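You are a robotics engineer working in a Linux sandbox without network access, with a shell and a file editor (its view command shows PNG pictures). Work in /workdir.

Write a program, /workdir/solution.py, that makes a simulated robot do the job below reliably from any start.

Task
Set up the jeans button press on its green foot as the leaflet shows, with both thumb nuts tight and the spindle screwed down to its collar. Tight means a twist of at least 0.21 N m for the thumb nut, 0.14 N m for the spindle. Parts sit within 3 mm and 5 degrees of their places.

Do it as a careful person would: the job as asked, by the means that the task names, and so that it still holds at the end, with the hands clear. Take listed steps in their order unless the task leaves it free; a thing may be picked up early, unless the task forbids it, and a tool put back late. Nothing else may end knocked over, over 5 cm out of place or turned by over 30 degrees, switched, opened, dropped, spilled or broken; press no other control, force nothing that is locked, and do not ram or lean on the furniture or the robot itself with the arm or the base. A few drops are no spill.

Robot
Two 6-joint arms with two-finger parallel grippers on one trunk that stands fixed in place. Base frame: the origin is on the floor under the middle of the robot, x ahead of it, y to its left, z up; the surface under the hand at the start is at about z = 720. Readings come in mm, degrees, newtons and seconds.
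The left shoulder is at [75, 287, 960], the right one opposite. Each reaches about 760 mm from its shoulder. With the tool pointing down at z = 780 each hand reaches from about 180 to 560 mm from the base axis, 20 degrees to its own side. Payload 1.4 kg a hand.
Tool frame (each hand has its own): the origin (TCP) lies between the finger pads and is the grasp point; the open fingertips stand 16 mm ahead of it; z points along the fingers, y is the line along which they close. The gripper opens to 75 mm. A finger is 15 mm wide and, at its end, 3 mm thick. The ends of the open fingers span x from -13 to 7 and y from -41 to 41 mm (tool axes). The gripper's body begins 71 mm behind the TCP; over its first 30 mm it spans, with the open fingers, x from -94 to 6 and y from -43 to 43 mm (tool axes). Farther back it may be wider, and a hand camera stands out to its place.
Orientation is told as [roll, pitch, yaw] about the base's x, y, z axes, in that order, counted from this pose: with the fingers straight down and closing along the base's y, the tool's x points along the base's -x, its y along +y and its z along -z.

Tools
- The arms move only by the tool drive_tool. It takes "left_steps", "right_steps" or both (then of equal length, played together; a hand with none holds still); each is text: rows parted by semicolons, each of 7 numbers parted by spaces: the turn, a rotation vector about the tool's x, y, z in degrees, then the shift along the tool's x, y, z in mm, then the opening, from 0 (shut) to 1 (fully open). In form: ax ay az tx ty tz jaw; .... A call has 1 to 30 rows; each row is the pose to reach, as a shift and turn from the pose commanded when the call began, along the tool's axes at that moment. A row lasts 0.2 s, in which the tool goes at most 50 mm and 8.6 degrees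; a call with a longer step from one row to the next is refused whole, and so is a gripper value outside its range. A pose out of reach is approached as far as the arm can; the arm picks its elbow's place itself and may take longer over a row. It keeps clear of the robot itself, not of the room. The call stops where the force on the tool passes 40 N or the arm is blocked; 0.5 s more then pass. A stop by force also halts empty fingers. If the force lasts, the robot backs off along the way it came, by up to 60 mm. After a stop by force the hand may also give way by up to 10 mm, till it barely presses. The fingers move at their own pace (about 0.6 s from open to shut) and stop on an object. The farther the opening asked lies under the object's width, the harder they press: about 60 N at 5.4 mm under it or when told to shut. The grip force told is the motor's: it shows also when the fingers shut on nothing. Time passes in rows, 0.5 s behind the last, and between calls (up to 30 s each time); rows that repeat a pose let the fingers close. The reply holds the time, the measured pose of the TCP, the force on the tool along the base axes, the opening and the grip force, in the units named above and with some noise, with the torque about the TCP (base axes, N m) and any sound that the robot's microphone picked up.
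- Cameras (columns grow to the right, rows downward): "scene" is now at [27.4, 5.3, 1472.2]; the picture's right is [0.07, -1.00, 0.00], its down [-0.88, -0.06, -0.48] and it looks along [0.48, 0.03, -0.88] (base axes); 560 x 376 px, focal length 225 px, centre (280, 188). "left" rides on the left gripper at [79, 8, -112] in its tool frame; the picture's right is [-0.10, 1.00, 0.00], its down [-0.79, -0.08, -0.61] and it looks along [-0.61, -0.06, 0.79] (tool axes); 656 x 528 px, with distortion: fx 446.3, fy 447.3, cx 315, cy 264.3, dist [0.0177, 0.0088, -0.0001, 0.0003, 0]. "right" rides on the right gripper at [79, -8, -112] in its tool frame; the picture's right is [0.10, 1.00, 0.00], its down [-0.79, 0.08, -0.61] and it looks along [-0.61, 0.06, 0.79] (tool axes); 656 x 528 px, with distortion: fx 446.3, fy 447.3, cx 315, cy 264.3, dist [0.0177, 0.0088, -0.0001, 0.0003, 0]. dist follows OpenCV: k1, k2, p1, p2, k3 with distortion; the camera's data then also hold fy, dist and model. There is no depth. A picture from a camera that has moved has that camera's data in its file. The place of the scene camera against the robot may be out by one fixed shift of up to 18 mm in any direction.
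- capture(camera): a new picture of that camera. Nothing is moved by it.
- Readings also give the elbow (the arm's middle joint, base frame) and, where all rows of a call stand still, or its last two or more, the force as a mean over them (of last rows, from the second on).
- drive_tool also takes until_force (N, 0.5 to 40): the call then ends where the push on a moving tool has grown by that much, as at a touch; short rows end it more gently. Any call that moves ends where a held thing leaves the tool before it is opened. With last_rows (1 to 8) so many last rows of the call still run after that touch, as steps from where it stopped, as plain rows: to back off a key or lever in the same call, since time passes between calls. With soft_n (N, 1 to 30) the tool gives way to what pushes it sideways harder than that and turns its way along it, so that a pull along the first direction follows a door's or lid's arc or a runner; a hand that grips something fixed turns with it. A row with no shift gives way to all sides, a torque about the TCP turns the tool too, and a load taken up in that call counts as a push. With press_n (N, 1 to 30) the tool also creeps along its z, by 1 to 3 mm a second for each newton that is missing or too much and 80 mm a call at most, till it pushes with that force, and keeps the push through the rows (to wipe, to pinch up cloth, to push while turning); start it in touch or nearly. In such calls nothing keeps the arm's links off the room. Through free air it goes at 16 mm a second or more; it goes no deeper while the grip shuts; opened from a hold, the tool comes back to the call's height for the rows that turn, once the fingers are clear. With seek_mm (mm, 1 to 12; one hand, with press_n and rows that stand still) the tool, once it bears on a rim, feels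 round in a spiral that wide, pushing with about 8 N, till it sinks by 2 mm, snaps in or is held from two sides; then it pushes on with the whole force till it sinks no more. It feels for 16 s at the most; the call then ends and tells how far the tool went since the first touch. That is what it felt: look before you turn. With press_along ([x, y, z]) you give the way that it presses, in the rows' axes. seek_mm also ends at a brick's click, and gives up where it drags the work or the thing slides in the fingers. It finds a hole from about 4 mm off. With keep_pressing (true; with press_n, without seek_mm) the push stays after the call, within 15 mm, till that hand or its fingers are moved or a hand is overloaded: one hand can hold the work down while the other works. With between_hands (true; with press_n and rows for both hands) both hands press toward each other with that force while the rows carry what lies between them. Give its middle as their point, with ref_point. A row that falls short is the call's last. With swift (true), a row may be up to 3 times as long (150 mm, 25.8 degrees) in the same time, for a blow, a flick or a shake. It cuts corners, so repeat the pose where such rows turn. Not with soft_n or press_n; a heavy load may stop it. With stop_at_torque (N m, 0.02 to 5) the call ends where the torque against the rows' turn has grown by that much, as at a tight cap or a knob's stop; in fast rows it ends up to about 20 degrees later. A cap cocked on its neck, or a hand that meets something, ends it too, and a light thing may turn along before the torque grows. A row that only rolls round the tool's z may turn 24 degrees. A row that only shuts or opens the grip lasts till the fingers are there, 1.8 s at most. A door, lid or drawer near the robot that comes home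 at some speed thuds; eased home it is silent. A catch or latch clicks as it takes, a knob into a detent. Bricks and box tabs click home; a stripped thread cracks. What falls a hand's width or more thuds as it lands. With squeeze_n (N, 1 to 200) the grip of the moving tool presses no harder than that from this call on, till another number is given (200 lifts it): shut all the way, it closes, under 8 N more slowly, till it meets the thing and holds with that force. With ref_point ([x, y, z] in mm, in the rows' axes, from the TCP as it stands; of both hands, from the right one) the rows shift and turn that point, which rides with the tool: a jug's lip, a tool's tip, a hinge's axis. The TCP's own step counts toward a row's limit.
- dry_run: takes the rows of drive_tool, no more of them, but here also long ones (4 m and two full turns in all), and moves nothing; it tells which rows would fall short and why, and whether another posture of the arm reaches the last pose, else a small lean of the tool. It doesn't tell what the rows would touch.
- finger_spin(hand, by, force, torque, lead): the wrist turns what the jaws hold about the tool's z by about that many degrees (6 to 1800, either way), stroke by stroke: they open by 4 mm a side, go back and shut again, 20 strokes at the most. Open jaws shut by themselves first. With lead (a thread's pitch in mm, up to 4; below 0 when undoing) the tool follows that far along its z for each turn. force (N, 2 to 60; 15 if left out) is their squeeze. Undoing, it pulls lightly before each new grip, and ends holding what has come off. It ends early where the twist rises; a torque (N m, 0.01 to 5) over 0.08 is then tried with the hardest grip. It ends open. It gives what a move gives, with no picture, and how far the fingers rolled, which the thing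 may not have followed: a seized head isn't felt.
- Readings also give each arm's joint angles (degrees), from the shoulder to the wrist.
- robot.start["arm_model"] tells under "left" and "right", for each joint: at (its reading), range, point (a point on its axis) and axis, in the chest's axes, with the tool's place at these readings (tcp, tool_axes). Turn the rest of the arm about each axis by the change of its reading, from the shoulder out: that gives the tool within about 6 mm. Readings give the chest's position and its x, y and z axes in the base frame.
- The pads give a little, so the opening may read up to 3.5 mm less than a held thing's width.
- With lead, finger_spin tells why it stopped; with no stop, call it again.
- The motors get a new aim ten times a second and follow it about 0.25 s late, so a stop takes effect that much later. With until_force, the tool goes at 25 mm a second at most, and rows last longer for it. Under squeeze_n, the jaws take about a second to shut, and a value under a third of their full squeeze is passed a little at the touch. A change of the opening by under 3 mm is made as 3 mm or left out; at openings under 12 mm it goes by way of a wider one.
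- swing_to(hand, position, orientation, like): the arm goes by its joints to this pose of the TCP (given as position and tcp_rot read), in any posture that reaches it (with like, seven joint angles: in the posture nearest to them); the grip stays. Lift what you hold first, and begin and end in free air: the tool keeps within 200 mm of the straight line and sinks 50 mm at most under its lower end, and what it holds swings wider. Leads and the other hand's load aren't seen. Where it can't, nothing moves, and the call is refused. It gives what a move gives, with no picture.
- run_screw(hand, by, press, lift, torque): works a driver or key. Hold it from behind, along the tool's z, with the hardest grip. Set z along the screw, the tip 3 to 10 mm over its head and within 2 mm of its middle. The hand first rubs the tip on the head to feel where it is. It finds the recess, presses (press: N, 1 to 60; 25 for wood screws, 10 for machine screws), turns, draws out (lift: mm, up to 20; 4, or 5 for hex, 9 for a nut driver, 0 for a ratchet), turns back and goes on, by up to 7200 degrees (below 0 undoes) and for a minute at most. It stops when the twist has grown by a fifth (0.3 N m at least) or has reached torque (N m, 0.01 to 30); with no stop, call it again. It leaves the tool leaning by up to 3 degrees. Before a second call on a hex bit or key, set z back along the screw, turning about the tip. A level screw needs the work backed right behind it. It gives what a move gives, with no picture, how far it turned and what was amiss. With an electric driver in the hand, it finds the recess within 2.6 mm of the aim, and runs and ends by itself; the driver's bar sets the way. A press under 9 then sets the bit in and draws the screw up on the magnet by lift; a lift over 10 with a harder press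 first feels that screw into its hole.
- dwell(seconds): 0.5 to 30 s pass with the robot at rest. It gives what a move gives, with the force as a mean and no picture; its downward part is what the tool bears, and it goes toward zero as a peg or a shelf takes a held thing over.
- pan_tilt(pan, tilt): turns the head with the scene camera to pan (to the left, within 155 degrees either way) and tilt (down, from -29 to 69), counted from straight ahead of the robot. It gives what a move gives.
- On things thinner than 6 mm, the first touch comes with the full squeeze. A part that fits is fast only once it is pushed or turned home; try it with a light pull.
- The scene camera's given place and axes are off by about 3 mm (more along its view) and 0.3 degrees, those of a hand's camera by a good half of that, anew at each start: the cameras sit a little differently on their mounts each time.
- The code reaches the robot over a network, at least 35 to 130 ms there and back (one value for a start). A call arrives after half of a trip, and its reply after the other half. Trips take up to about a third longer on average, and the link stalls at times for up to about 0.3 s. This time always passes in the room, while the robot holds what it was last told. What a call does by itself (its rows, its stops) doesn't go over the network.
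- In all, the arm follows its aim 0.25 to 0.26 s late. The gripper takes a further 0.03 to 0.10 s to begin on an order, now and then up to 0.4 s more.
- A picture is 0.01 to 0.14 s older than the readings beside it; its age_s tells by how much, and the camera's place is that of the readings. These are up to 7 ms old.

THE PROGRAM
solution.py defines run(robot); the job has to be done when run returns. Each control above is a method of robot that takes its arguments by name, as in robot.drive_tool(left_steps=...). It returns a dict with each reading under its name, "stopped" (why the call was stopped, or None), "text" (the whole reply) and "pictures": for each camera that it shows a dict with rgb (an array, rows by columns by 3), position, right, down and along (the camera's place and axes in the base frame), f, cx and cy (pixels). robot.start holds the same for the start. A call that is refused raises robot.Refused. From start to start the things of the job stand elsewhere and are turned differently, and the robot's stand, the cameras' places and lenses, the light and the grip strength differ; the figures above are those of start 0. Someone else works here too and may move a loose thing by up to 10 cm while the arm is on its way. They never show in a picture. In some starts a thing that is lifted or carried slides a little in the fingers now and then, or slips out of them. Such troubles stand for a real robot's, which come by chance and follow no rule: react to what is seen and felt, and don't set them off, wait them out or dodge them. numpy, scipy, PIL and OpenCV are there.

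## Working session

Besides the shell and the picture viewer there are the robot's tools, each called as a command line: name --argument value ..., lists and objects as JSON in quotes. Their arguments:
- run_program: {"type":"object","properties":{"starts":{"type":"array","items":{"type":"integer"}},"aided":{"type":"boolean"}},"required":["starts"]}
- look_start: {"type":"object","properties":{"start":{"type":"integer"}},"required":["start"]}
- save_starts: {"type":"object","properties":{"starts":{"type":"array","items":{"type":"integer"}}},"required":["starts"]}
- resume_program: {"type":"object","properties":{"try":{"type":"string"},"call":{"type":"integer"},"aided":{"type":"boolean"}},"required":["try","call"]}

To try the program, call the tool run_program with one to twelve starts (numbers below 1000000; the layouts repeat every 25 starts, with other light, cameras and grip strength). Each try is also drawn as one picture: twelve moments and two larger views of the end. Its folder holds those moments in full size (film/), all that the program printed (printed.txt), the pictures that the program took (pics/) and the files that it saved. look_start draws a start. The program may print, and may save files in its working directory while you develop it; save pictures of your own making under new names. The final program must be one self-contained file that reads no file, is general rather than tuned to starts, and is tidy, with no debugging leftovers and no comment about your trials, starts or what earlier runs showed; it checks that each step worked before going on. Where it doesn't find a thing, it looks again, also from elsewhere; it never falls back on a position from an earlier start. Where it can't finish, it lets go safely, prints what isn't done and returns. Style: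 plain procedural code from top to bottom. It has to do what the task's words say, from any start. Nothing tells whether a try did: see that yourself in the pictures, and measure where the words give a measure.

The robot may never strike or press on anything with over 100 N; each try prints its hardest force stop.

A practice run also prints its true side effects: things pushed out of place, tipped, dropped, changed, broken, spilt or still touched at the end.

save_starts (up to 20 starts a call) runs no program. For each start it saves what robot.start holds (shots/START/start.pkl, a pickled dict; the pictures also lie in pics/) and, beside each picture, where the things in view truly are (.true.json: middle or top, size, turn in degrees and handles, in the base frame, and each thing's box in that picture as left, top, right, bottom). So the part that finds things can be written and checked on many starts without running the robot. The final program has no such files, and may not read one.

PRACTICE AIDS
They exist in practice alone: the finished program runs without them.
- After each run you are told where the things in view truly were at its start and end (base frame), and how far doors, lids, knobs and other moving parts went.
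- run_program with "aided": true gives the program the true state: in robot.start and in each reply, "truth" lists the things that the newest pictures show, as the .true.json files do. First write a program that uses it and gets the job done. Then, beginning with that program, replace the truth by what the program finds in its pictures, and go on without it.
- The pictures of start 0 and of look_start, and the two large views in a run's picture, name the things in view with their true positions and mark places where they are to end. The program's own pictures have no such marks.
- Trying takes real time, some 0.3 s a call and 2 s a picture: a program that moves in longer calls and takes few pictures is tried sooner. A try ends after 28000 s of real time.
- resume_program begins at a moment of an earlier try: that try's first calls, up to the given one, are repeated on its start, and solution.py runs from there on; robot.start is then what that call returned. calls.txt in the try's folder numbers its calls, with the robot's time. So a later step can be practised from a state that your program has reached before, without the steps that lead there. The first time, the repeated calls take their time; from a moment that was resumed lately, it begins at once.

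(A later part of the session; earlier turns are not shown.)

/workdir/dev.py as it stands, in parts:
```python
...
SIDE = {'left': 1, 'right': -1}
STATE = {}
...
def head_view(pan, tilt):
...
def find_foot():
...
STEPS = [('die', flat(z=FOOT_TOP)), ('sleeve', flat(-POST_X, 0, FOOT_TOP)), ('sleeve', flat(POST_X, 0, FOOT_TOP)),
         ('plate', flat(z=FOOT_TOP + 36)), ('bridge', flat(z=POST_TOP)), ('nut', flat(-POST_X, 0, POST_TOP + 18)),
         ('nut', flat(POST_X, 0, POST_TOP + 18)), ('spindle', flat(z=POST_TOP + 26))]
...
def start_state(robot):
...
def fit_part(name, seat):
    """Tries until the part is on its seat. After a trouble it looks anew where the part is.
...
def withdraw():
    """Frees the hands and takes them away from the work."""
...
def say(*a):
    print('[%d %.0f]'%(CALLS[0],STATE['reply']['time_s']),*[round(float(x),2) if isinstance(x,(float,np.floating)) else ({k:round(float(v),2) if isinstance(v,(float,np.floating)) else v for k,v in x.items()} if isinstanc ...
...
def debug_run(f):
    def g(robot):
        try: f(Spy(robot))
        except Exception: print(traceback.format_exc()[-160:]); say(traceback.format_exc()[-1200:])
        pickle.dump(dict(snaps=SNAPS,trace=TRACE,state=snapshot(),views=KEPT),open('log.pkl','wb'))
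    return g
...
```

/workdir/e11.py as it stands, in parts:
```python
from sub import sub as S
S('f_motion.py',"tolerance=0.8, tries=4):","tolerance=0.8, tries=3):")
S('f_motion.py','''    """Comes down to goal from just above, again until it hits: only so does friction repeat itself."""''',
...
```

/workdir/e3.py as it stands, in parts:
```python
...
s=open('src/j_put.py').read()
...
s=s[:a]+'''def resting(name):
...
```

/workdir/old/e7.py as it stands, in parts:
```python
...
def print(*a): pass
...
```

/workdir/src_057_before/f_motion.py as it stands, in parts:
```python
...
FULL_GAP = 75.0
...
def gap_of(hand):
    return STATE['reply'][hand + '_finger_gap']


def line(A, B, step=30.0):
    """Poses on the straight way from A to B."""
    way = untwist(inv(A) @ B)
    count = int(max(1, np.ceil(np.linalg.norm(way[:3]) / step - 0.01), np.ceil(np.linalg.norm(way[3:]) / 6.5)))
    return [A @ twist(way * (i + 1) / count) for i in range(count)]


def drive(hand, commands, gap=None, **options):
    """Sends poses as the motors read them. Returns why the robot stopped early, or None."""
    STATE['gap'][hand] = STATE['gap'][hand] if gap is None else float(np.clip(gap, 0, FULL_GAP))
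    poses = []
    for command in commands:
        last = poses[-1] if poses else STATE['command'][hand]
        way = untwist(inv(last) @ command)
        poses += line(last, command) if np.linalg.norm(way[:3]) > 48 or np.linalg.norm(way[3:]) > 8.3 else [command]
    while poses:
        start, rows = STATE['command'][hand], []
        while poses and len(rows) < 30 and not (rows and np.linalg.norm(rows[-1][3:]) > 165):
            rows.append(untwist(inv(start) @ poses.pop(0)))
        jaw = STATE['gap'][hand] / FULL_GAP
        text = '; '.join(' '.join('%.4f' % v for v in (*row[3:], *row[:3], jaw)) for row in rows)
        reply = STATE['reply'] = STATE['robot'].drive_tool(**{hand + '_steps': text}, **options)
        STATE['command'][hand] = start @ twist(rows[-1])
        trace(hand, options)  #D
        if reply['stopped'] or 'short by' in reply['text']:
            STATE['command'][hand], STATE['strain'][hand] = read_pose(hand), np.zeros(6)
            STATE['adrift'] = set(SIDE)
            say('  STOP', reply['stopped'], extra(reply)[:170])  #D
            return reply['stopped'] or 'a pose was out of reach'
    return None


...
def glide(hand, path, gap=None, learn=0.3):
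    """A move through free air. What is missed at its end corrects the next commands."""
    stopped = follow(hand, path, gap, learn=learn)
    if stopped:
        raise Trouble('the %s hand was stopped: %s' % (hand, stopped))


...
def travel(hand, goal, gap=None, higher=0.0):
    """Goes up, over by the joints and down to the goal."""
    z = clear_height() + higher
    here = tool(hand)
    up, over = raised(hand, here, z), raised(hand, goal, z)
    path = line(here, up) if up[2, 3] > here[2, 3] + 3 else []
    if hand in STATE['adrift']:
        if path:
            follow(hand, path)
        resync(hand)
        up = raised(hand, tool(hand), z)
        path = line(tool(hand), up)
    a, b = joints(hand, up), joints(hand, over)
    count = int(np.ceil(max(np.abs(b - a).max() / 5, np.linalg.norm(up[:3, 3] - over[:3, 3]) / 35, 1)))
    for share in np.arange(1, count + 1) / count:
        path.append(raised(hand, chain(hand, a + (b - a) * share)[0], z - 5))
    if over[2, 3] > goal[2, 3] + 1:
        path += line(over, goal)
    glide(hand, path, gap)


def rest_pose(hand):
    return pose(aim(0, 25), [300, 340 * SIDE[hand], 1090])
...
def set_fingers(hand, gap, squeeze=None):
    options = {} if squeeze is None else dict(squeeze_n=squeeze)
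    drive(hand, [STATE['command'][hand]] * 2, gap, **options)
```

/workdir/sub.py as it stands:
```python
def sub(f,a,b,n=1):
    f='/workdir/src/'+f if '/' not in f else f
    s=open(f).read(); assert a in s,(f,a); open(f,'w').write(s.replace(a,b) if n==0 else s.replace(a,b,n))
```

```bash
cd /workdir; cat sub.py; grep -h "die in?" runs/059_start*/debug.txt | cut -c1-160; cat t_die2.py; cat src/k_screw.py
```

```text
def sub(f,a,b,n=1):
    f='/workdir/src/'+f if '/' not in f else f
    s=open(f).read(); assert a in s,(f,a); open(f,'w').write(s.replace(a,b) if n==0 else s.replace(a,b,n))
[101 148]   die in? 0.18 0.82 19 TRUE [([471.0, 100.0, 750.0], -74.0, 29)]
[128 196]   die in? 0.38 0.75 6 TRUE [([463.0, 101.0, 750.0], -75.0, 25)]
[177 276]   die in? 0.76 0.44 0 TRUE [([467.0, 100.0, 742.0], -56.0, 0)]
[89 135]   die in? 0.33 0.84 7 TRUE [([413.0, 50.0, 750.0], -138.0, 23)]
[118 185]   die in? 0.32 0.8 7 TRUE [([413.0, 50.0, 750.0], -136.0, 28)]
[161 252]   die in? 0.9 0.59 0 TRUE [([417.0, 50.0, 742.0], -141.0, 0)]
[81 124]   die in? 0.53 0.62 29 TRUE [([515.0, 52.0, 749.0], -33.0, 20)]
[110 166]   die in? 0.23 0.71 8 TRUE [([513.0, 50.0, 749.0], 38.0, 31)]
[157 244]   die in? 0.83 0.74 0 TRUE [([517.0, 50.0, 742.0], 21.0, 0)]
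[78 114]   die in? 0.24 0.8 19 TRUE [([475.0, -121.0, 750.0], -152.0, 31)]
[105 158]   die in? 0.26 0.84 7 TRUE [([469.0, -115.0, 750.0], -151.0, 29)]
[151 237]   die in? 0.89 0.54 0 TRUE [([472.0, -119.0, 742.0], -150.0, 0)]
[83 122]   die in? 0.3 0.66 31 TRUE [([464.0, 100.0, 750.0], -35.0, 22)]
[110 168]   die in? 0.51 0.68 6 TRUE [([464.0, 102.0, 750.0], -26.0, 23)]
[160 238]   die in? 0.83 0.73 0 TRUE [([468.0, 100.0, 742.0], -11.0, 0)]
[88 134]   die in? 0.16 0.62 31 TRUE [([414.0, 100.0, 749.0], -100.0, 21)]
[115 181]   die in? 0.17 0.79 32 TRUE [([414.0, 100.0, 750.0], -82.0, 20)]
[159 246]   die in? 0.61 0.39 0 TRUE [([417.0, 100.0, 742.0], -86.0, 0)]
from show import *
import dev,re
dev.say=lambda *a:None
FAM=[flat()]+[pose(about(2,y)@about(1,27),about(2,y)@[4.3,0,7.5]) for y in range(0,360,15)]
for s in (114,102,106,119,121,104,124,101):
    d,L=load('058_start%d'%s); text=open(d+'/debug.txt').read(); STATE.clear(); STATE.update(L['state']); STATE['fitted']=[]
    calls=[int(c) for c in re.findall(r'\[(\d+) \d+\] SURVEY (?:cocked|seated)',text)]
    for k in range(0,len(calls),3):
        R=[]
        for c in calls[k:k+3]:
            v=[v for v in L['views'] if v['call']==c][0]; V=get(d,v); plan=dict(name='die',foot=foot_place())
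            see_press(V,plan,foot_place()@flat(z=22),1); seat=plan['foot']@flat(z=22)
            R.append([fit(V,upper('die'),seat@T,[.7,.7,.7,2,2,2],reach=5,hidden=post_mask(V,seat))['share'] for T in FAM])
        t=[t for t in v['truth'] if t['name']=='cup die'][0]; f=[round((t['centre'][0]-17)/50)*50+17,round(t['centre'][1]/50)*50] if s not in(114,124) else [472,-117.7]
        dd=round(wrap(np.degrees(np.arctan2(t['centre'][1]-f[1],t['centre'][0]-f[0]))-yaw_of(foot_place())))%360
        R=np.array(R); out=''
        for use in ([0,1],[0,1,2]):
            m=R[use].mean(0); out+=' | up %.2f cocked %.2f at %d'%(m[0],m[1:].max(),15*m[1:].argmax())
        print(s,'tilt',t['tilt'],'dir',dd,out,flush=True)


# ---------------------------------------------------------------- screwing

STROKE_GAP = 14.0
TWIST_MARGIN = 0.1   # N m, for the joints' friction in the reading


def arc(plan, start, end, rise, pitch=0.0):
    """Tool poses that turn about the thread's axis from one yaw to another."""
    yaws = np.linspace(start, end, max(int(np.ceil(abs(end - start) / 7.5)), 1) + 1)[1:]
    return [flat(z=rise + pitch * (yaw - start) / 360) @ holding_at(plan, yaw) for yaw in yaws]


def turn_through(plan, start, end, rise, push=0.0):
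    """Turns the held part clockwise along its thread. Returns the twist that the wrist reads at the end."""
    steer(plan, arc(plan, start, end, rise, PARTS[plan['name']]['pitch']), [0, 0, -push])
    return STATE['reply'][plan['hand'] + '_torque'][2]


def start_nut(plan):
    """Sets the held nut on its stud and turns it till a light pull doesn't take it off."""
    hand, how, rim = plan['hand'], plan['how'], PARTS['nut']['rims'][0]
    seat, things = foot_place() @ plan['seat'], press_things()
    first, last = stroke_range(hand, how, seat, plan['tilt'], rim + 15, things)
    first = plan['seat_yaw'] = max(np.arange(first, min(last + 75, first - 1), -10), key=lambda yaw: round(
        ease(hand, grip_pose(how, seat, yaw, plan['tilt']), rim + 15, how['width'], things), 1))
    last = max(last, first - 150)
    bring(plan, rim + 4)
    for _ in range(5):
        pass_rim(plan, rim)
        yaw = last if apart(tool(hand) @ plan['held'], plan['foot'] @ plan['seat']) < 7 else first
        turn_through(plan, first, yaw, min(rise_of(plan), THREAD), push=4)
        rep(plan, 'turned')  #D
        before = tool(hand)
        steer(plan, line(before, flat(z=8) @ before, 2), [0, 0, 2])
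        rep(plan, 'pulled')  #D
        measure(plan, 0.5)
        stays = tool(hand)[2, 3] < before[2, 3] + 7 and 3 < rise_of(plan) < rim + 2.5
        if stays and apart(tool(hand) @ plan['held'], plan['foot'] @ plan['seat']) < 8.5:
            let_go(plan, STROKE_GAP)
            return
        move(hand, flat(z=max(rim + 12 - rise_of(plan), 1)) @ tool(hand), step=4)
        glide(hand, arc(plan, yaw, first, rim + 12))
    raise Trouble('its thread does not take')


def plan_strokes(name, seat):
    """The hand and tilt that give the longest strokes."""
    how, plans = GRIPS[name], []
    for way in grips_for(name, job='turn'):
        first, last = stroke_range(way['hand'], how, foot_place() @ seat, way['tilt'], THREAD + 25, press_things())
        span = (first - last) // how['period'] * how['period'] if how['period'] else first - last
        first = (first + last + span) / 2
        rating = np.sqrt(way['ease']) * min(span, 200) * (1 if parked(way['hand']) else 1.1)
        plans.append(dict(way, ease=rating, seat=seat, foot=foot_place(), seat_yaw=first, first=first,
                          last=first - span, held=inv(grip_pose(how, flat(), 0, way['tilt']))))
    plan = max(plans, key=lambda plan: plan['ease'])
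    if not plan['ease']:
        raise Trouble('no hand can turn it')
    STATE['tried']['turn'].append(plan)
    say('strokes', plan['hand'], plan['tilt'], plan['first'], plan['last'])  #D
    return plan


def next_hold(plan, rise):
    """Looks at the part on its thread. Returns its rise, and the yaw at which the fingers fit it for a stroke."""
    seen, period = seen_in_line(plan, rise), plan['how']['period']
    if not period:
        return seen[2, 3], plan['first']
    return seen[2, 3], plan['first'] + 6 - (plan['first'] + 6 - yaw_of(plan['foot'] @ plan['seat'] @ seen)) % period


def stroke(plan, start, rise, idle):
    """One stroke, in short steps near the seat and in tiny ones once the part bears on it. It ends where the
    fingers slip. Returns the twists beyond the idle one that were read last, while it bore."""
    part, last = PARTS[plan['name']], plan['last']
    yaw, bearing = start, []
    while yaw > last - 4 * len(bearing[:1]) and len(bearing) < 8:
        before = tool(plan['hand']) @ plan['held']
        end = yaw - 3 if bearing else max(yaw - (part['step'] if rise < 3 else 360), last)
        level = max(rise - part['pitch'] * (start - yaw) / 360, 0)
        wrench = turn_through(plan, yaw, end, level, 3 * (rise > THREAD - 1.5)) - idle
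        say('  twist', wrench, 'idle', idle, 'grip', STATE['reply'][plan['hand'] + '_gripper_force'], 'gap', gap_of(plan['hand']), 'rise', rise, rise_of(plan), 'walk', apart(before, tool(plan['hand']) @ plan['held'])) if wrench > 0.1 or end <= last else 0  #D
        yaw = end
        if bearing or wrench > 0.6 * part['tight'] + 0.03:
            bearing.append(wrench)
            slips = wrench < max(bearing) - 0.08 or apart(before, tool(plan['hand']) @ plan['held']) > 4
            if slips or is_tight(plan, bearing):
                break
    return bearing or [wrench]


def is_tight(plan, twists):
    return sum(wrench > PARTS[plan['name']]['tight'] + TWIST_MARGIN for wrench in twists) > 1


def screw_down(name, seat, rise):
    """Turns a part that sits on its thread, stroke by stroke, until it is down and tight.

    The fingers' squeeze limits the twist, as they slip. It is raised until the wrist reads enough."""
    plan, part = plan_strokes(name, seat), PARTS[name]
    hand, first, last, gap = plan['hand'], plan['first'], plan['last'], plan['how']['width'] + STROKE_GAP
    park(other(hand))
    travel(hand, flat(z=rise + 25) @ holding_at(plan), gap)
    rise, start = next_hold(plan, rise)
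    move(hand, flat(z=rise) @ holding_at(plan, start), step=8)
    advance = part['pitch'] * (first - last) / 360
    squeeze, idle, recent, unseen, spent, due = part['turning'], [0.09], [], 0, 0.0, rise
    while spent < due + 5 + 6 * advance:
        STATE['plan'] = plan
        set_fingers(hand, 0, squeeze)
        friction = np.clip(np.median(idle), 0.04, 0.2)
        twists = stroke(plan, start, rise, friction)
        bears = max(twists) > 0.6 * part['tight']
        recent = recent[-8:] + twists if bears else []
        if is_tight(plan, recent):
            let_go(plan, STROKE_GAP)
            if seen_in_line(plan, 0)[2, 3] > 4:
                raise Trouble('it is tight before it is down')
            return
        if rise > 3:
            idle.append(friction + twists[-1])
        if bears or spent > due + 2.5:
            squeeze = min(1.3 * squeeze, 2.2 * part['turning'])
        set_fingers(hand, gap)
        STATE['plan'] = None
        rise, spent, unseen, start = max(rise - advance, 0), spent + advance, unseen + 1, first
        glide(hand, arc(plan, first + wrap(yaw_of(tool(hand)) - first + 150) - 150, first, rise))
        if unseen > 2 or bears:
            (rise, start), unseen = next_hold(plan, rise), 0
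            if start != first:
                glide(hand, arc(plan, first, start, rise))
    raise Trouble('it turns without getting tight')
```

```bash
cd /workdir; cat src/c_vision.py; cat src/e_calib.py
```

```text
# ---------------------------------------------------------------- pictures

FINGER_FRONT = np.array([(7, 0, -70), (7, 0, 12), (4, 0, 16), (4, 3, 16), (7, 3.5, 12), (7, 4.7, 2),
                         (7, 8, -15), (7, 11, -22), (7, 18, -36), (7, 36, -70)], float)
FINGER_PAD = np.array([(7, 0, -70), (7, 0, 12), (4, 0, 16), (-4, 0, 16), (-7, 0, 13.5), (-22.5, 0, -5),
                       (-76, 0, -70)], float)
FACES = np.r_[[(np.cos(a), np.sin(a), 0) for a in np.arange(24) * np.pi / 12], [(0, 0, 1), (0, 0, -1)]]
FAR_RIM, NEAR_RIM, BOTTOM_RIM, OUTLINE, HOLE_RIM = range(5)
EDGE_WEIGHT = np.array([1, 0.6, 0.7, 1, 0.8])


def ramp(x, zero, one):
    return np.clip((x - zero) / (one - zero), 0, 1)


def camera_pose(picture):
    U, _, V = np.linalg.svd(np.array([picture['right'], picture['down'], picture['along']]).T)
    return pose(U @ V, picture['position'])


def prepare(picture):
    """A view: the picture balanced on the table's white, its colour maps and its lens."""
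    rgb = cv2.GaussianBlur(picture['rgb'].astype(np.float32), (0, 0), 0.7)
    pixels = rgb[::4, ::4].reshape(-1, 3)
    top = pixels.max(1)
    pale = (pixels.min(1) > 0.7 * top) & (top > 70) & (top < 250)
    white = np.median(pixels[pale], 0) if pale.sum() > 200 else np.full(3, 170.0)
    rgb = rgb * (170 / white).astype(np.float32)
    r, g, b = cv2.split(cv2.GaussianBlur(rgb, (0, 0), 0.6))
    level = np.maximum(np.maximum(r, g), b) + 10
    warm = ramp((r - b) / level, 0.18, 0.35) * ramp(g / (r + 1), 0.42, 0.55)
    tint = dict(green=ramp((g - np.maximum(r, 0.85 * b)) / level, 0.07, 0.25), brass=warm, wood=warm,
                red=ramp((r - 1.6 * np.maximum(g, b)) / level, 0.1, 0.35), dark=ramp(level, 200, 20),
                black=ramp(level, 110, 70) * ramp(np.abs(r - g) + np.abs(g - b), 30, 15))
    tint['steel'] = 1 - np.clip(tint['green'] + tint['red'] + warm, 0, 1)
    return dict(rgb=rgb, tint=tint, hidden=np.zeros(r.shape, np.uint8), camera=camera_pose(picture),
                f=np.array([picture['f'], picture.get('fy', picture['f'])]),
                centre=np.array([picture['cx'], picture['cy']]), dist=np.array(picture.get('dist', np.zeros(5)), float))


def project(view, points):
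    """Pixels of points given in the camera's frame."""
    x = points[:, :2] / np.maximum(points[:, 2:], 5)
    r2 = np.minimum((x * x).sum(1, keepdims=True), 2)
    k1, k2, p1, p2, k3 = view['dist']
    x = x * (1 + r2 * (k1 + r2 * (k2 + r2 * k3))) + 2 * x[:, :1] * x[:, 1:] * [p1, p2] + (r2 + 2 * x * x) * [p2, p1]
    return x * view['f'] + view['centre']


def onto_level(view, pixel, z):
    """Where the ray through a pixel meets the height z."""
    x = np.asarray(pixel, float)
    guess = (x - view['centre']) / view['f']
    for _ in range(3):
        guess = guess + (x - project(view, np.array([[*guess * 100, 100]]))[0]) / view['f']
    ray, eye = view['camera'][:3, :3] @ [*guess, 1], view['camera'][:3, 3]
    return eye + ray * (z - eye[2]) / min(ray[2], -0.05)


def fill(image, pixels, value=1):
    cv2.fillPoly(image, [np.round(np.clip(pixels, -5000, 5000) * 16).astype(np.int32)], value, shift=4)


def finger_mask(view, camera, gap):
    """The part of a hand camera's picture that the gripper covers."""
    mask = np.zeros_like(view['hidden'])
    for side in (-1, 1):
        for face in (FINGER_FRONT, FINGER_PAD):
            fill(mask, project(view, apply(inv(camera), (face + [0, gap / 2, 0]) * [1, side, 1])))
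    a, b = project(view, apply(inv(camera), [(-35, -60, -48), (-35, 60, -48)]))
    way = (b - a) / np.linalg.norm(b - a) * 1000
    fill(mask, np.array([a - way, b + way, b + way + [0, 2000], a - way + [0, 2000]]))
    return mask


def outlines(view, model, T):
    """For each prism, the farthest first: itself, and the pixels of its nearer end and of its outline."""
    eye = inv(T)[2, 3]
    for p in sorted(model, key=lambda p: (min(eye - p['z'][0], p['z'][1] - eye, 0), p['kind'] == 'hole')):
        far, near = (project(view, apply(T, rim_at(p, z))) for z in p['z'][::1 if eye > np.mean(p['z']) else -1])
        both = near if p['kind'] == 'hole' else np.r_[far, near]
        yield p, near, cv2.convexHull(both.astype(np.float32))[:, 0]


def silhouette(view, model, place):
    mask = np.zeros_like(view['hidden'])
    for _, _, outline in outlines(view, model, inv(view['camera']) @ place):
        fill(mask, outline)
    return mask


def grown(mask, pixels):
    return cv2.dilate(mask, cv2.getStructuringElement(cv2.MORPH_ELLIPSE, (2 * pixels + 1, 2 * pixels + 1)))


def features(rgb):
    """Colour and darkness, all zero on the bare table."""
    r, g, b = cv2.split(rgb)
    total = r + g + b + 45
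    return cv2.merge([3 * (r - g) / total, 2 * (g - b) / total, 0.7 * np.clip(1 - total / 555, 0, 1)])


def search(view, model, place, span, yaws=(0,), shrink=2):
    """Slides a painted model over the picture. Returns the best likeness (1 is perfect) and that place."""
    best = (0.0, place)
    if 'features' not in view:
        seen = (view['hidden'] == 0).astype(np.float32)
        view['features'] = np.dstack([features(view['rgb']) * seen[..., None], seen])
    height, width = view['hidden'].shape
    for yaw in yaws:
        turned = flat(*place[:3, 3], yaw) @ pose(place[:3, :3], 0)
        T = inv(view['camera']) @ turned
        shapes = list(outlines(view, model, T))
        pixels = np.vstack([outline for _, _, outline in shapes])
        band = 3 * shrink
        low = np.maximum(np.floor(pixels.min(0)) - band, -span).astype(int)
        size = (np.minimum(pixels.max(0) + band, [width + span, height + span]) - low).astype(int) // shrink + 1
        if T[2, 3] < 40 or size.min() < 4:
            continue
        canvas = np.full((3 * size[1], 3 * size[0], 4), (170, 170, 170, 0), np.float32)
        for p, end, outline in shapes:
            for face, colour in zip((outline, end), PAINT[p['colour']][::-1 if abs(place[2, 2]) > 0.7 else 1]):
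                fill(canvas, (face - low + 0.5) * 3 / shrink - 0.5, (*colour, 1))
        canvas = cv2.GaussianBlur(cv2.resize(canvas, tuple(size), interpolation=cv2.INTER_AREA), (0, 0), 1.0 / shrink)
        wanted = features(canvas[..., :3].copy())
        near = grown((canvas[..., 3] > 0.3).astype(np.uint8), 3).astype(np.float32)
        steps = span // shrink
        corner = np.float32([[1, 0, steps * shrink - low[0]], [0, 1, steps * shrink - low[1]]])
        patch = cv2.warpAffine(view['features'], corner, tuple((size + 2 * steps) * shrink))
        patch = cv2.resize(patch, tuple(size + 2 * steps), interpolation=cv2.INTER_AREA)
        there, energy = patch[..., :3].copy(), (wanted ** 2).sum(2)
        likeness = 2 * cv2.matchTemplate(there, wanted, cv2.TM_CCORR) / (
            cv2.matchTemplate((there ** 2).sum(2), near, cv2.TM_CCORR)
            + cv2.matchTemplate(0.15 + 0.85 * patch[..., 3], energy, cv2.TM_CCORR) + 1e-3)
        row, column = np.unravel_index(likeness.argmax(), likeness.shape)
        if likeness[row, column] > best[0]:
            middle = apply(turned, [0, 0, np.mean(model[0]['z'])])
            pixel = project(view, apply(inv(view['camera']), [middle]))[0] + (np.array([column, row]) - steps) * shrink
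            best = (float(likeness[row, column]), flat(*(onto_level(view, pixel, middle[2]) - middle)) @ turned)
    return best


def edges(model, eye, upright):
    """Points on the edges that show from eye, with their tangents, outward ways, prisms and roles."""
    found = []

    def add(points, tangent, outward, index, role):
        n = len(points)
        found.append(np.c_[points, np.broadcast_to(tangent, (n, 3)), np.broadcast_to(outward, (n, 3)),
                           np.full(n, index), np.broadcast_to(role, n)])

    for index, p in enumerate(model):
        z0, z1 = p['z']
        if p['kind'] == 'cover' or (p['kind'] == 'under' and upright):
            continue
        out = np.c_[p['out'], np.zeros(len(p['out']))]
        along = np.cross([0, 0, 1], out)
        for z, way in ((z1, 1), (z0, -1)):
            rim = rim_at(p, z)
            facing, end_shows = ((eye - rim) * out).sum(1) > 0, (eye[2] - z) * way > 0
            if end_shows and p['kind'] == 'hole':
                add(rim, along, -out, index, HOLE_RIM)
            elif end_shows:
                add(rim, along, out, index, np.where(facing, NEAR_RIM, FAR_RIM))
            elif p['kind'] != 'hole':
                add(rim[facing], along[facing], out[facing] + [0, 0, way], index, BOTTOM_RIM)
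        middle = p['at'] - eye[:2]
        if p['kind'] == 'hole' or p['lobes'] or beside(eye[None], p)[0] < 1:
            continue
        corners = middle + p['core'] * [(1, 1), (-1, 1), (-1, -1), (1, -1)]
        ahead = np.arctan2(middle[1], middle[0])
        bearing = wrap(np.arctan2(corners[:, 1], corners[:, 0]) - ahead, 2 * np.pi)
        half = np.arcsin(np.minimum(p['radius'] / np.hypot(*corners.T), 1))
        count = max(2, int((z1 - z0) / 2))
        heights = z0 + (z1 - z0) * (np.arange(count) + 0.5) / count
        for side in (-1, 1):
            k = np.argmax(side * bearing + half)
            angle = ahead + bearing[k] + side * (half[k] + np.pi / 2)
            way = np.array([np.cos(angle), np.sin(angle), 0])
            outline = np.c_[np.tile(eye[:2] + corners[k] + p['radius'] * way[:2], (count, 1)), heights]
            add(outline, [0, 0, 1], way, index, OUTLINE)
    found = np.vstack(found)
    start, way = found[:, :3] @ FACES.T, (eye - found[:, :3]) @ FACES.T
    way[np.abs(way) < 1e-9] = 1e-9
    shows = np.ones(len(found), bool)
    for index, p in enumerate(model):
        if p['kind'] != 'hole':
            sides = FACES[:24, :2] @ p['at'] + np.abs(FACES[:24, :2]) @ p['core'] + p['radius']
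            t = (np.r_[sides, p['z'][1] - 0.2, -p['z'][0] - 0.2] - start) / way
            misses = np.where(way < 0, t, 0).max(1).clip(0) >= np.where(way > 0, t, 1).min(1)
            shows &= misses | (found[:, 9] == index)
    found = found[shows]
    return found[:, :3], found[:, 3:6], found[:, 6:9], found[:, 9].astype(int), found[:, 10].astype(int)


def edge_field(view):
    """The picture's edges at half size, each as the cosine and sine of twice its direction."""
    dx, dy = (cv2.Sobel(view['rgb'], cv2.CV_32F, *order, scale=0.125) for order in ((1, 0), (0, 1)))
    energy = (dx * dx + dy * dy).sum(2) + 1e-3
    strength = ramp(np.sqrt(energy) / (view['rgb'].mean(2) + 30), 0.02, 0.08) * (view['hidden'] == 0) / energy
    field = np.dstack([(dy * dy - dx * dx).sum(2), -2 * (dx * dy).sum(2)]) * strength[..., None]
    return cv2.GaussianBlur(field.astype(np.float32), (0, 0), 1.5)[::2, ::2]


def search_edges(view, field, model, place, span, level=True):
    """Slides the model's edges over the picture's, at its level or else across the view. Returns the best
    likeness and that place."""
    T = inv(view['camera']) @ place
    points, tangents = edges(model, inv(T)[:3, 3], lean_of(place) < 45)[:2]
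    pixels = project(view, apply(T, points))
    angles = 2 * np.arctan2(*(project(view, apply(T, points + tangents)) - pixels).T[::-1])
    spots = np.round(np.clip(pixels, -200, 900) / 2).astype(int)
    low, size, steps = spots.min(0), np.ptp(spots, axis=0) + 1, span // 2
    wanted = np.zeros((*size[::-1], 2), np.float32)
    np.add.at(wanted, tuple((spots - low).T[::-1]), np.c_[np.cos(angles), np.sin(angles)])
    patch = cv2.warpAffine(field, np.float32([[1, 0, steps - low[0]], [0, 1, steps - low[1]]]), tuple(size + 2 * steps))
    _, likeness, _, shift = cv2.minMaxLoc(cv2.matchTemplate(patch, wanted, cv2.TM_CCORR))
    middle, shift = points.mean(0), 2 * (np.array(shift) - steps)
    if level:
        point = apply(place, middle)
        way = onto_level(view, project(view, apply(T, [middle]))[0] + shift, point[2]) - point
    else:
        way = view['camera'][:3, :2] @ (shift / view['f']) * apply(T, middle)[2]
    return likeness / len(points), flat(*way) @ place


def sample(image, pixels):
    return cv2.remap(image, pixels.astype(np.float32), None, cv2.INTER_LINEAR, borderMode=cv2.BORDER_REPLICATE)


def match_edges(view, model, T, reach, hidden):
    """Looks across each edge of the model for the picture's edge, up to reach pixels away."""
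    points, tangents, outward, index, role = edges(model, inv(T)[:3, 3], lean_of(view['camera'] @ T) < 45)
    pixels = project(view, apply(T, points))
    shows = ((pixels > 4) & (pixels < np.array(hidden.shape[::-1]) - 5)).all(1)
    shows[shows] = hidden[tuple(np.round(pixels[shows, ::-1]).astype(int).T)] == 0
    if shows.sum() < 8:
        return None
    points, tangents, outward, index, role = (a[shows] for a in (points, tangents, outward, index, role))
    pixels = pixels[shows]
    along = project(view, apply(T, points + 0.2 * tangents)) - pixels
    along /= np.linalg.norm(along, axis=1, keepdims=True) + 1e-9
    normal = np.c_[-along[:, 1], along[:, 0]]
    normal[((project(view, apply(T, points + 0.2 * outward)) - pixels) * normal).sum(1) < 0] *= -1
    steps = np.arange(-2 * reach - 6, 2 * reach + 7) * 0.5
    grid = pixels[:, None] + steps[None, :, None] * normal[:, None]
    profile = sum(sample(view['rgb'], grid + k * along[:, None]) for k in (-1.2, 0, 1.2)) / 3
    slope = np.linalg.norm(profile[:, 7:-5] - profile[:, 5:-7], axis=2)
    contrast = slope / ((profile[:, 7:-5] + profile[:, 5:-7]).mean(2) / 2 + 30)
    likely = np.ones_like(slope)
    for i in np.unique(index):
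        p, mine = model[i], index == i
        dark_hole = p['kind'] == 'hole' and p['colour'] == 'black'
        tint = sample(view['tint']['dark' if dark_hole else p['colour']], grid[mine])
        inside, outside = tint[:, 1:-11], tint[:, 11:-1]
        if dark_hole:
            likely[mine] = np.clip(0.15 + 4 * (outside - inside), 0.1, 1)
        elif p['colour'] == 'steel':
            likely[mine] = np.clip(0.6 + inside - outside, 0.1, 1)
        else:
            likely[mine] = np.where(role[mine, None] == NEAR_RIM, 0.7 * np.minimum(inside, outside),
                                    np.clip(1.75 * inside - 1.5 * outside, 0, 1))
    peak = np.zeros_like(slope, bool)
    peak[:, 1:-1] = (slope[:, 1:-1] >= slope[:, :-2]) & (slope[:, 1:-1] > slope[:, 2:])
    steps = steps[6:-6]
    score = peak * likely * contrast / (contrast + 0.12) * np.exp(-0.5 * (steps / (0.8 * reach)) ** 2)
    score *= sample(hidden, grid[:, 6:-6]) == 0
    rows, best = np.arange(len(score)), score.argmax(1).clip(1, len(steps) - 2)
    before, at, after = (slope[rows, best + k] for k in (-1, 0, 1))
    shift = steps[best] + 0.25 * np.clip((before - after) / np.minimum(before - 2 * at + after, -1e-6), -1, 1)
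    weight = np.where(score[rows, best] > 0.08, np.minimum(score[rows, best] / 0.5, 1), 0) * EDGE_WEIGHT[role]
    return dict(points=points, normal=normal, pixels=pixels + shift[:, None] * normal, weight=weight, index=index)


def edge_errors(view, T, match):
    """How far each matched edge lies from the model's, and how that changes with the model's pose."""
    points = apply(T, match['points'])
    scaled = match['normal'] * view['f']
    z = points[:, 2:]
    slope = np.c_[scaled / z, -(scaled * points[:, :2]).sum(1, keepdims=True) / z ** 2] @ T[:3, :3]
    errors = ((match['pixels'] - project(view, points)) * match['normal']).sum(1)
    return errors, np.c_[slope, np.radians(np.cross(match['points'], slope))]


def fit(view, model, expected, sigma, start=None, reach=10, hidden=None):
    """The place at which the model's edges lie on the picture's. Sigma tells how sure the expected place is,
    along and about the base's axes. Edges are sought up to reach pixels away at first, then ever nearer."""
    hidden = view['hidden'] if hidden is None else hidden
    level = np.kron(np.eye(2), expected[:3, :3]) / np.array(sigma, float)[:, None]
    prior = level.T @ level
    T0 = inv(view['camera']) @ expected
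    T = T0 if start is None else inv(view['camera']) @ start
    for reach in [reach] + [nearer for nearer in (14, 10, 8, 6, 4, 3, 2) if nearer < reach]:
        match = match_edges(view, model, T, reach, hidden)
        if match is None:
            return dict(place=expected, good=0, share=0.0)
        for scale in (0.6, 0.35, 0.25):
            errors, J = edge_errors(view, T, match)
            weight = match['weight'] / (1 + (errors / max(scale * reach, 0.5)) ** 2) ** 2 / max(1, 0.1 * reach ** 2)
            info = J.T @ (J * weight[:, None])
            T = T @ twist(np.linalg.solve(info + prior, J.T @ (weight * errors) - prior @ untwist(inv(T0) @ T)))
    good = (np.abs(edge_errors(view, T, match)[0]) < 1) & (match['weight'] > 0)
    view.setdefault('drawn', []).append((T, dict(points=match['points'].astype(np.float16)), good))  #D
    return dict(place=view['camera'] @ T, info=info, good=int(good.sum()), share=good.mean())


def merit(found):
    return found['good'] * found['share']


# ---------------------------------------------------------------- where the hands truly are

# The unknown errors: for each arm six joint offsets and the camera's seat, then the foot's x, y, yaw and z.
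OFFSETS = {'left': slice(0, 6), 'right': slice(12, 18)}
SEATS = {'left': slice(6, 12), 'right': slice(18, 24)}
ERROR_SIZES = np.r_[np.tile([0.8, 0.8, 1.2, 2.2, 1.3, 2.7, 1.7, 1.7, 2.2, 0.22, 0.22, 0.22], 2), 14, 14, 3, 2]
GIVE = np.array([0, 0.04, 0, 0.55, 0.2, 0.1])   # degrees for each N m, not shown in the readings


def sag(hand, q):
    """How far the joints give under the arm's weight and its load."""
    T, axes, points = chain(hand, q)
    centres = np.array([(points[1] + points[2]) / 2, (points[2] + points[3]) / 2, points[3], points[4],
                        points[4] + 70 * T[:3, 2], apply(T, [79, 0, -112]), T[:3, 3]])
    masses = np.array([1.3, 1.0, 0.45, 0.4, 0.65, 0.08, STATE['load'][hand]])
    levers = np.cross(axes[:, None], centres[None] - points[:, None])[..., 2]
    return -9.81e-3 * GIVE * ((levers * (np.arange(6)[:, None] <= [1, 2, 3, 4, 5, 5, 5])) @ masses)


def read_pose(hand):
    reply = STATE['reply']
    R = Rotation.from_euler('xyz', reply[hand + '_tcp_rot'], degrees=True).as_matrix()
    return pose(R @ DOWN, reply[hand + '_position'])


def true_joints(hand, read):
    q = joints(hand, read)
    return q + STATE['errors'][OFFSETS[hand]] + sag(hand, q)


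def read_joints(hand, T):
    q = joints(hand, T) - STATE['errors'][OFFSETS[hand]]
    return q - sag(hand, q)


def tool(hand):
    return chain(hand, true_joints(hand, read_pose(hand)))[0]


def mount(hand):
    return STATE['mount'][hand] @ twist(STATE['errors'][SEATS[hand]])


def foot_place():
    x, y, yaw, z = STATE['errors'][24:]
    return STATE['foot'] @ flat(x, y, z, yaw)


def swings(axes, points, T):
    """How T moves, in its own frame, for each degree about each of the axes."""
    return np.r_[T[:3, :3].T @ np.radians(np.cross(axes, T[:3, 3] - points)).T, T[:3, :3].T @ axes.T]


def solve_errors():
    """Finds the errors with which all pictures of the foot agree best."""
    for step in range(4):
        normal = np.diag(1 / ERROR_SIZES ** 2)
        pull = -normal @ STATE['errors']
        foot = foot_place()
        for hand, q, seen, info in STATE['foot views']:
            T, axes, points = chain(hand, q + STATE['errors'][OFFSETS[hand]])
            camera = T @ mount(hand)
            by_joints = swings(axes, points, foot)
            J = np.zeros((6, 28))
            J[:, OFFSETS[hand]] = by_joints
            J[:, SEATS[hand]] = np.c_[np.r_[foot[:3, :3].T @ camera[:3, :3], np.zeros((3, 3))],
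                                      swings(camera[:3, :3].T, camera[:3, 3], foot)]
            J[[0, 1, 5, 2], [24, 25, 26, 27]] = -1
            misfit = untwist(inv(foot) @ camera @ seen)
            noise = 0.08 ** 2 * by_joints @ by_joints.T + np.diag([0.2, 0.2, 0.2, 0.05, 0.05, 0.05]) ** 2
            weight = np.linalg.inv(np.linalg.inv(info + 1e-4 * np.eye(6)) + noise)
            if step > 1:
                weight /= 1 + misfit @ weight @ misfit / 30
            normal += J.T @ weight @ J
            pull -= J.T @ weight @ misfit
        STATE['errors'] = STATE['errors'] + np.linalg.solve(normal, pull)


def look(hand):
    """A view from the hand's camera, placed where the camera truly is."""
    STATE['reply'] = STATE['robot'].dwell(seconds=0.5)
    view = prepare(STATE['robot'].capture(camera=hand)['pictures'][hand])
    view['joints'] = true_joints(hand, view['camera'] @ inv(STATE['mount'][hand]))
    view['tool'] = chain(hand, view['joints'])[0]
    view['camera'] = view['tool'] @ mount(hand)
    view['hand'], view['hidden'] = hand, grown(finger_mask(view, mount(hand), gap_of(hand)), 6)
    keep(hand, view)  #D
    return view
```

```bash
cd /workdir; cat > e23.py <<'E'
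from sub import sub
sub('f_motion.py','''    """Goes up, over by the joints and down to the goal."""''','''    """Goes up, over by the joints and down to the goal. Only there do the fingers open to gap."""''')
sub('f_motion.py','''        path += line(over, goal)
    glide(hand, path, gap)
''','''        path += line(over, goal)
    glide(hand, path)
    if gap not in (None, STATE['gap'][hand]):
        set_fingers(hand, gap)
''')
sub('f_motion.py','''            STATE['adrift'] = set(SIDE)
            say(''','''            STATE['adrift'], STATE['gap'][hand] = set(SIDE), min(STATE['gap'][hand], gap_of(hand))
            say(''')
E
python3 e23.py; grep -n "travel(" src/*.py; cat x20.py; cat x17.py; cat build.py
```

```text
src/f_motion.py:152:def travel(hand, goal, gap=None, higher=0.0):
src/f_motion.py:186:        travel(hand, rest_pose(hand), higher=40)
src/h_find.py:75:            travel(hand, T, FULL_GAP)
src/h_find.py:201:                travel(hand, T, FULL_GAP)
src/i_take.py:93:    travel(hand, T, FULL_GAP)
src/i_take.py:101:    travel(hand, raised(hand, goal, goal[2, 3] + 42), higher=-25)
src/i_take.py:128:    travel(hand, place @ inv(plan['held']) @ flat(z=-70), plan['how']['width'] + SPARE_GAP + 10, higher=100)
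src/i_take.py:154:        travel(giver, onward['meeting'] @ inv(plan['held']), higher=100)
src/i_take.py:160:        travel(giver, lifted, higher=100)
src/j_put.py:65:    travel(plan['hand'], goal, higher=PARTS[plan['name']]['below'] + plan['how']['tip'])
src/k_screw.py:105:    travel(hand, flat(z=rise + 25) @ holding_at(plan), gap)

_take = take
SPOILED = set()
def take(name, seat):
    k = len(STATE['fitted'])
    rng = np.random.default_rng(int(abs(STATE['errors'][0]) * 1e5) + k)
    if k in (5, 7) and k not in SPOILED:
        SPOILED.add(k)
        goals, twin = {'nut': [90, 180], 'spindle': [107, 180]}[name], None
        for goal in goals:
            places = whereabouts(name, seat)
            place = places[0]
            twin = places[1] if len(places) > 1 else twin
            plan = plan_relay(place, grips_for(name, range(-175, 181, 5), lean_of(place) + 20), [(goal, [])])
            say('UPSET', name, goal, plan and (plan['hand'], plan['tilt']))
            if plan:
                pick_up(plan, place); set_down(plan)
        flag = name == 'nut' and rng.uniform() < 0.6
        say('UPSET DONE', name, goals, flag); print('upset', name, 'flag', flag, 'twin', twin is not None)
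        if flag: STATE['dropped'] = 'nut'
        if twin is not None: STATE['astray'] = twin; forget(name, twin)
    return _take(name, seat)
def screw_down(name, seat, rise):
    pass

_take = take
SPOILED = set()
def take(name, seat):
    k = len(STATE['fitted'])
    rng = np.random.default_rng(int(abs(STATE['errors'][0]) * 1e5) + k)
    if k in DROPS and k not in SPOILED:
        SPOILED.add(k)
        goals = {'die': [[90], [90, 180]], 'sleeve': [[90]], 'nut': [[90], [90, 180], [90, 180]], 'spindle': [[77], [107], [107, 180]]}[name]
        goals = goals[rng.integers(len(goals))]
        for goal in goals:
            places = whereabouts(name, seat)
            place = places[rng.integers(len(places))]
            plan = plan_relay(place, grips_for(name, range(-175, 181, 5), lean_of(place) + 20), [(goal, [])])
            say('UPSET', name, goal, plan and (plan['hand'], plan['tilt']))
            if plan:
                pick_up(plan, place); set_down(plan)
        say('UPSET DONE', name, goals); print('upset', name, goals)
    return _take(name, seat)
def screw_down(name, seat, rise):
    pass
DROPS = (0, 1, 2, 5, 6, 7)
import glob,sys,re,pickle,zlib,base64
def source(final=False,extra=(),saved=''):
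    fs=sorted(glob.glob('/workdir/src/[a-y]_*.py')); t=''.join(open(f).read() for f in fs)
    if final: t=''.join(l for l in t.splitlines(True) if not l.rstrip().endswith('#D'))
    else: t+=open('/workdir/src/z_debug.py').read()+saved+''.join(open(e).read() for e in extra)
    return t
if __name__=='__main__':
    final='final' in sys.argv; saved=''
    for a in sys.argv[1:]:
        if a.startswith('at='):
            run,call=a[3:].split(':'); d=(glob.glob('/workdir/runs/'+run)+sorted(glob.glob('/workdir/runs/'+run+'*')))[0]; L=pickle.load(open(d+'/log.pkl','rb'))
            S=L.get('snaps',{}).get(int(call)); S=pickle.loads(S) if S else L['state']
            S['distance']={k:m.clip(0,255).astype('uint8') for k,m in (L['state'].get('distance') or dict(zip(('thing','tall','edge'),L['state']['surroundings']+L['state']['surroundings'][:1]))).items()}
            saved='\nSAVED=(%s,%r)\n'%(call,base64.b64encode(zlib.compress(pickle.dumps(S))))
    t=source(final,[a for a in sys.argv[1:] if a.endswith('.py')],saved)
    open('/workdir/solution.py','w').write(t); open('/workdir/dev.py','w').write(source()); compile(t,'s','exec'); print(len(t.splitlines()),'lines')
```

```bash
cd /workdir; cat runs/057_start319/printed.txt | head; wc -l runs/057_start319/calls.txt; grep -n "" runs/057_start319/calls.txt | sed -n '175,260p' | cut -d: -f2 | paste -sd'|' | cut -c1-3000; ls runs/057_start319
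```

```text
The plate: the left hand was stopped: stopped in row 3 (left hand): the held thing left the tool; the commanded pose is now the measured one.
The plate: no hand can take it to its place.
The plate: no hand can take it to its place.
The plate: no hand can take it to its place.
The plate: no hand can take it to its place.
The plate: no hand can take it to its place.
The plate: no hand can take it to its place.
The plate: no hand can take it to its place.
The plate: no hand can take it to its place.
The plate: no hand can take it to its place.
343 runs/057_start319/calls.txt
175 232.9 s drive_tool|176 234.1 s drive_tool|177 235.3 s drive_tool|178 236.4 s drive_tool|179 237.6 s drive_tool|180 238.8 s drive_tool|181 241.2 s drive_tool|182 242.3 s dwell|183 242.4 s capture|184 243.5 s drive_tool|185 245.3 s drive_tool|186 246.5 s drive_tool|187 247.6 s dwell|188 247.6 s capture|189 251.3 s drive_tool|190 251.4 s capture|191 253.1 s swing_to|192 256.7 s drive_tool|193 257.8 s dwell|194 257.8 s capture|195 260.7 s drive_tool|196 261.8 s dwell|197 261.9 s capture|198 263.4 s drive_tool|199 265.2 s drive_tool|200 266.8 s drive_tool|201 268.6 s drive_tool|202 270.3 s drive_tool|203 272.3 s drive_tool|204 273.4 s dwell|205 273.5 s capture|206 275.2 s drive_tool|207 276.0 s drive_tool|208 277.2 s drive_tool|209 278.4 s drive_tool|210 279.2 s swing_to|211 284.7 s drive_tool|212 285.8 s dwell|213 285.8 s capture|214 289.1 s drive_tool|215 289.1 s capture|216 290.8 s swing_to|217 294.2 s drive_tool|218 295.3 s dwell|219 295.3 s capture|220 301.6 s drive_tool|221 302.7 s dwell|222 302.7 s capture|223 310.0 s drive_tool|224 311.1 s dwell|225 311.2 s capture|226 314.4 s drive_tool|227 314.4 s capture|228 315.9 s swing_to|229 319.3 s drive_tool|230 320.4 s dwell|231 320.5 s capture|232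 326.4 s drive_tool|233 327.5 s dwell|234 327.6 s capture|235 334.8 s drive_tool|236 335.9 s dwell|237 336.0 s capture|238 339.2 s drive_tool|239 339.3 s capture|240 340.8 s swing_to|241 344.3 s drive_tool|242 345.4 s dwell|243 345.4 s capture|244 351.7 s drive_tool|245 352.8 s dwell|246 352.9 s capture|247 359.6 s drive_tool|248 360.7 s dwell|249 360.8 s capture|250 363.9 s drive_tool|251 363.9 s capture|252 365.5 s swing_to|253 368.7 s drive_tool|254 369.8 s dwell|255 369.9 s capture|256 375.4 s drive_tool|257 376.5 s dwell|258 376.6 s capture|259 383.0 s drive_tool|260 384.1 s dwell
calls.txt
film
film.png
pics
printed.txt
solution.py
```

```bash
cd /workdir; cat > x23.py <<'E'

def run_x(robot):
    reply = robot.dwell(seconds=0.5)
    robot.start = dict(reply, pictures={h: robot.capture(camera=h)['pictures'][h] for h in SIDE})
    start_state(robot)
    STATE['gap'] = {h: gap_of(h) for h in SIDE}
    STATE['taken'] = {'die', 'sleeve', 'plate'}
    try:
        find_foot()
        STATE['fitted'] = STEPS[:3]; STATE['dropped'] = 'plate'
        STATE['loose'] = [s for s in STATE['loose'] if s[1] != 'sleeve']
        fit_part(*STEPS[3]); print('plate fitted')
    except Trouble as t:
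        print('STOPPED', t)
    withdraw(); head_view(0, 58)
run = debug_run(run_x)
E
python3 build.py x23.py
```

```text
2313 lines
```

resume_program --try "057_start319" --call 214 --aided true

```text
start 319: the program ran to its end; ended at 327 s after 28 calls; force stops 0; side effects: none; picture: runs/060_start319/film.png
truly, at the start (base frame, mm): cup die middle [399.0, -35.0, 756.0], turned -79.0 degrees; punch plate middle [631.0, 272.0, 743.0], turned -89.0 degrees; bridge middle [428.0, 392.0, 733.0], turned -134.0 degrees; spring sleeve middle [369.0, 210.0, 738.0], turned -168.0 degrees; spring sleeve middle [319.0, 349.0, 738.0], turned -88.0 degrees; thumb nut middle [564.0, 67.0, 728.0], turned -119.0 degrees; thumb nut middle [530.0, -120.0, 728.0], turned 167.0 degrees; spindle middle [415.0, -119.0, 765.0], turned -79.0 degrees; die block middle [408.0, -80.0, 738.0], turned -79.0 degrees; plate rest middle [631.0, 272.0, 731.0], turned -89.0 degrees
truly, at the end (base frame, mm): cup die middle [467.0, 100.0, 742.0], turned -31.0 degrees; punch plate middle [688.0, 276.0, 733.0], turned -83.0 degrees; bridge middle [428.0, 392.0, 733.0], turned -134.0 degrees; spring sleeve middle [467.0, 48.0, 760.0], turned -179.0 degrees; spring sleeve middle [467.0, 152.0, 760.0], turned -128.0 degrees; thumb nut middle [564.0, 67.0, 728.0], turned -119.0 degrees; thumb nut middle [530.0, -120.0, 728.0], turned 167.0 degrees; spindle middle [415.0, -118.0, 765.0], turned -79.0 degrees; clamp nut middle [457.0, -600.0, 869.0], turned -90.0 degrees; grader lid middle [457.0, -600.0, 844.0], turned -90.0 degrees; scrap tray middle [467.0, -375.0, 737.0], turned -90.0 degrees; red sieve middle [457.0, -600.0, 822.0], turned -90.0 degrees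; cracked sieve middle [457.0, -600.0, 801.0], turned -90.0 degrees; blue sieve middle [457.0, -600.0, 780.0], turned -90.0 degrees; die block middle [408.0, -79.0, 738.0], turned -79.0 degrees

           ~~~~~~~~~~~~^^
Refused: 1.0013 is not a number from 0 to 1
```

```bash
cd /workdir; python3 - <<'E'
from sub import sub
sub('f_motion.py',"""STATE['gap'][hand] = STATE['gap'][hand] if gap is None else float(np.clip(gap, 0, FULL_GAP))""","""STATE['gap'][hand] = float(np.clip(STATE['gap'][hand] if gap is None else gap, 0, FULL_GAP))""")
E
python3 build.py x23.py
```

```text
2313 lines
```

resume_program --try "057_start319" --call 214 --aided true

```text
start 319: the program ran to its end; ended at 653 s after 155 calls; force stops 0; side effects: none; picture: runs/061_start319/film.png
truly, at the start (base frame, mm): cup die middle [399.0, -35.0, 756.0], turned -79.0 degrees; punch plate middle [631.0, 272.0, 743.0], turned -89.0 degrees; bridge middle [428.0, 392.0, 733.0], turned -134.0 degrees; spring sleeve middle [369.0, 210.0, 738.0], turned -168.0 degrees; spring sleeve middle [319.0, 349.0, 738.0], turned -88.0 degrees; thumb nut middle [564.0, 67.0, 728.0], turned -119.0 degrees; thumb nut middle [530.0, -120.0, 728.0], turned 167.0 degrees; spindle middle [415.0, -119.0, 765.0], turned -79.0 degrees; die block middle [408.0, -80.0, 738.0], turned -79.0 degrees; plate rest middle [631.0, 272.0, 731.0], turned -89.0 degrees
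truly, at the end (base frame, mm): cup die middle [467.0, 100.0, 742.0], turned -31.0 degrees; punch plate middle [688.0, 276.0, 733.0], turned -83.0 degrees; bridge middle [428.0, 392.0, 733.0], turned -134.0 degrees; spring sleeve middle [467.0, 48.0, 760.0], turned -179.0 degrees; spring sleeve middle [467.0, 152.0, 760.0], turned -128.0 degrees; thumb nut middle [564.0, 67.0, 728.0], turned -119.0 degrees; thumb nut middle [530.0, -120.0, 728.0], turned 167.0 degrees; spindle middle [415.0, -118.0, 765.0], turned -79.0 degrees; clamp nut middle [457.0, -600.0, 869.0], turned -90.0 degrees; scrap tray middle [467.0, -375.0, 737.0], turned -90.0 degrees; grader lid middle [457.0, -600.0, 844.0], turned -90.0 degrees; red sieve middle [457.0, -600.0, 822.0], turned -90.0 degrees; cracked sieve middle [457.0, -600.0, 801.0], turned -90.0 degrees; blue sieve middle [457.0, -600.0, 780.0], turned -90.0 degrees; die block middle [408.0, -79.0, 738.0], turned -79.0 degrees
The plate: no hand can take it to its place.
The plate: no hand can take it to its place.
The plate: no hand can take it to its place.
The plate: no hand can take it to its place.
The plate: no hand can take it to its place.
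The plate: no hand can take it to its place.
The plate: no hand can take it to its place.
The plate: no hand can take it to its place.
The plate: no hand can take it to its place.
The plate: no hand can take it to its place.
The plate: no hand can take it to its place.
The plate: no hand can take it to its place.
STOPPED the plate does not get to its place
```

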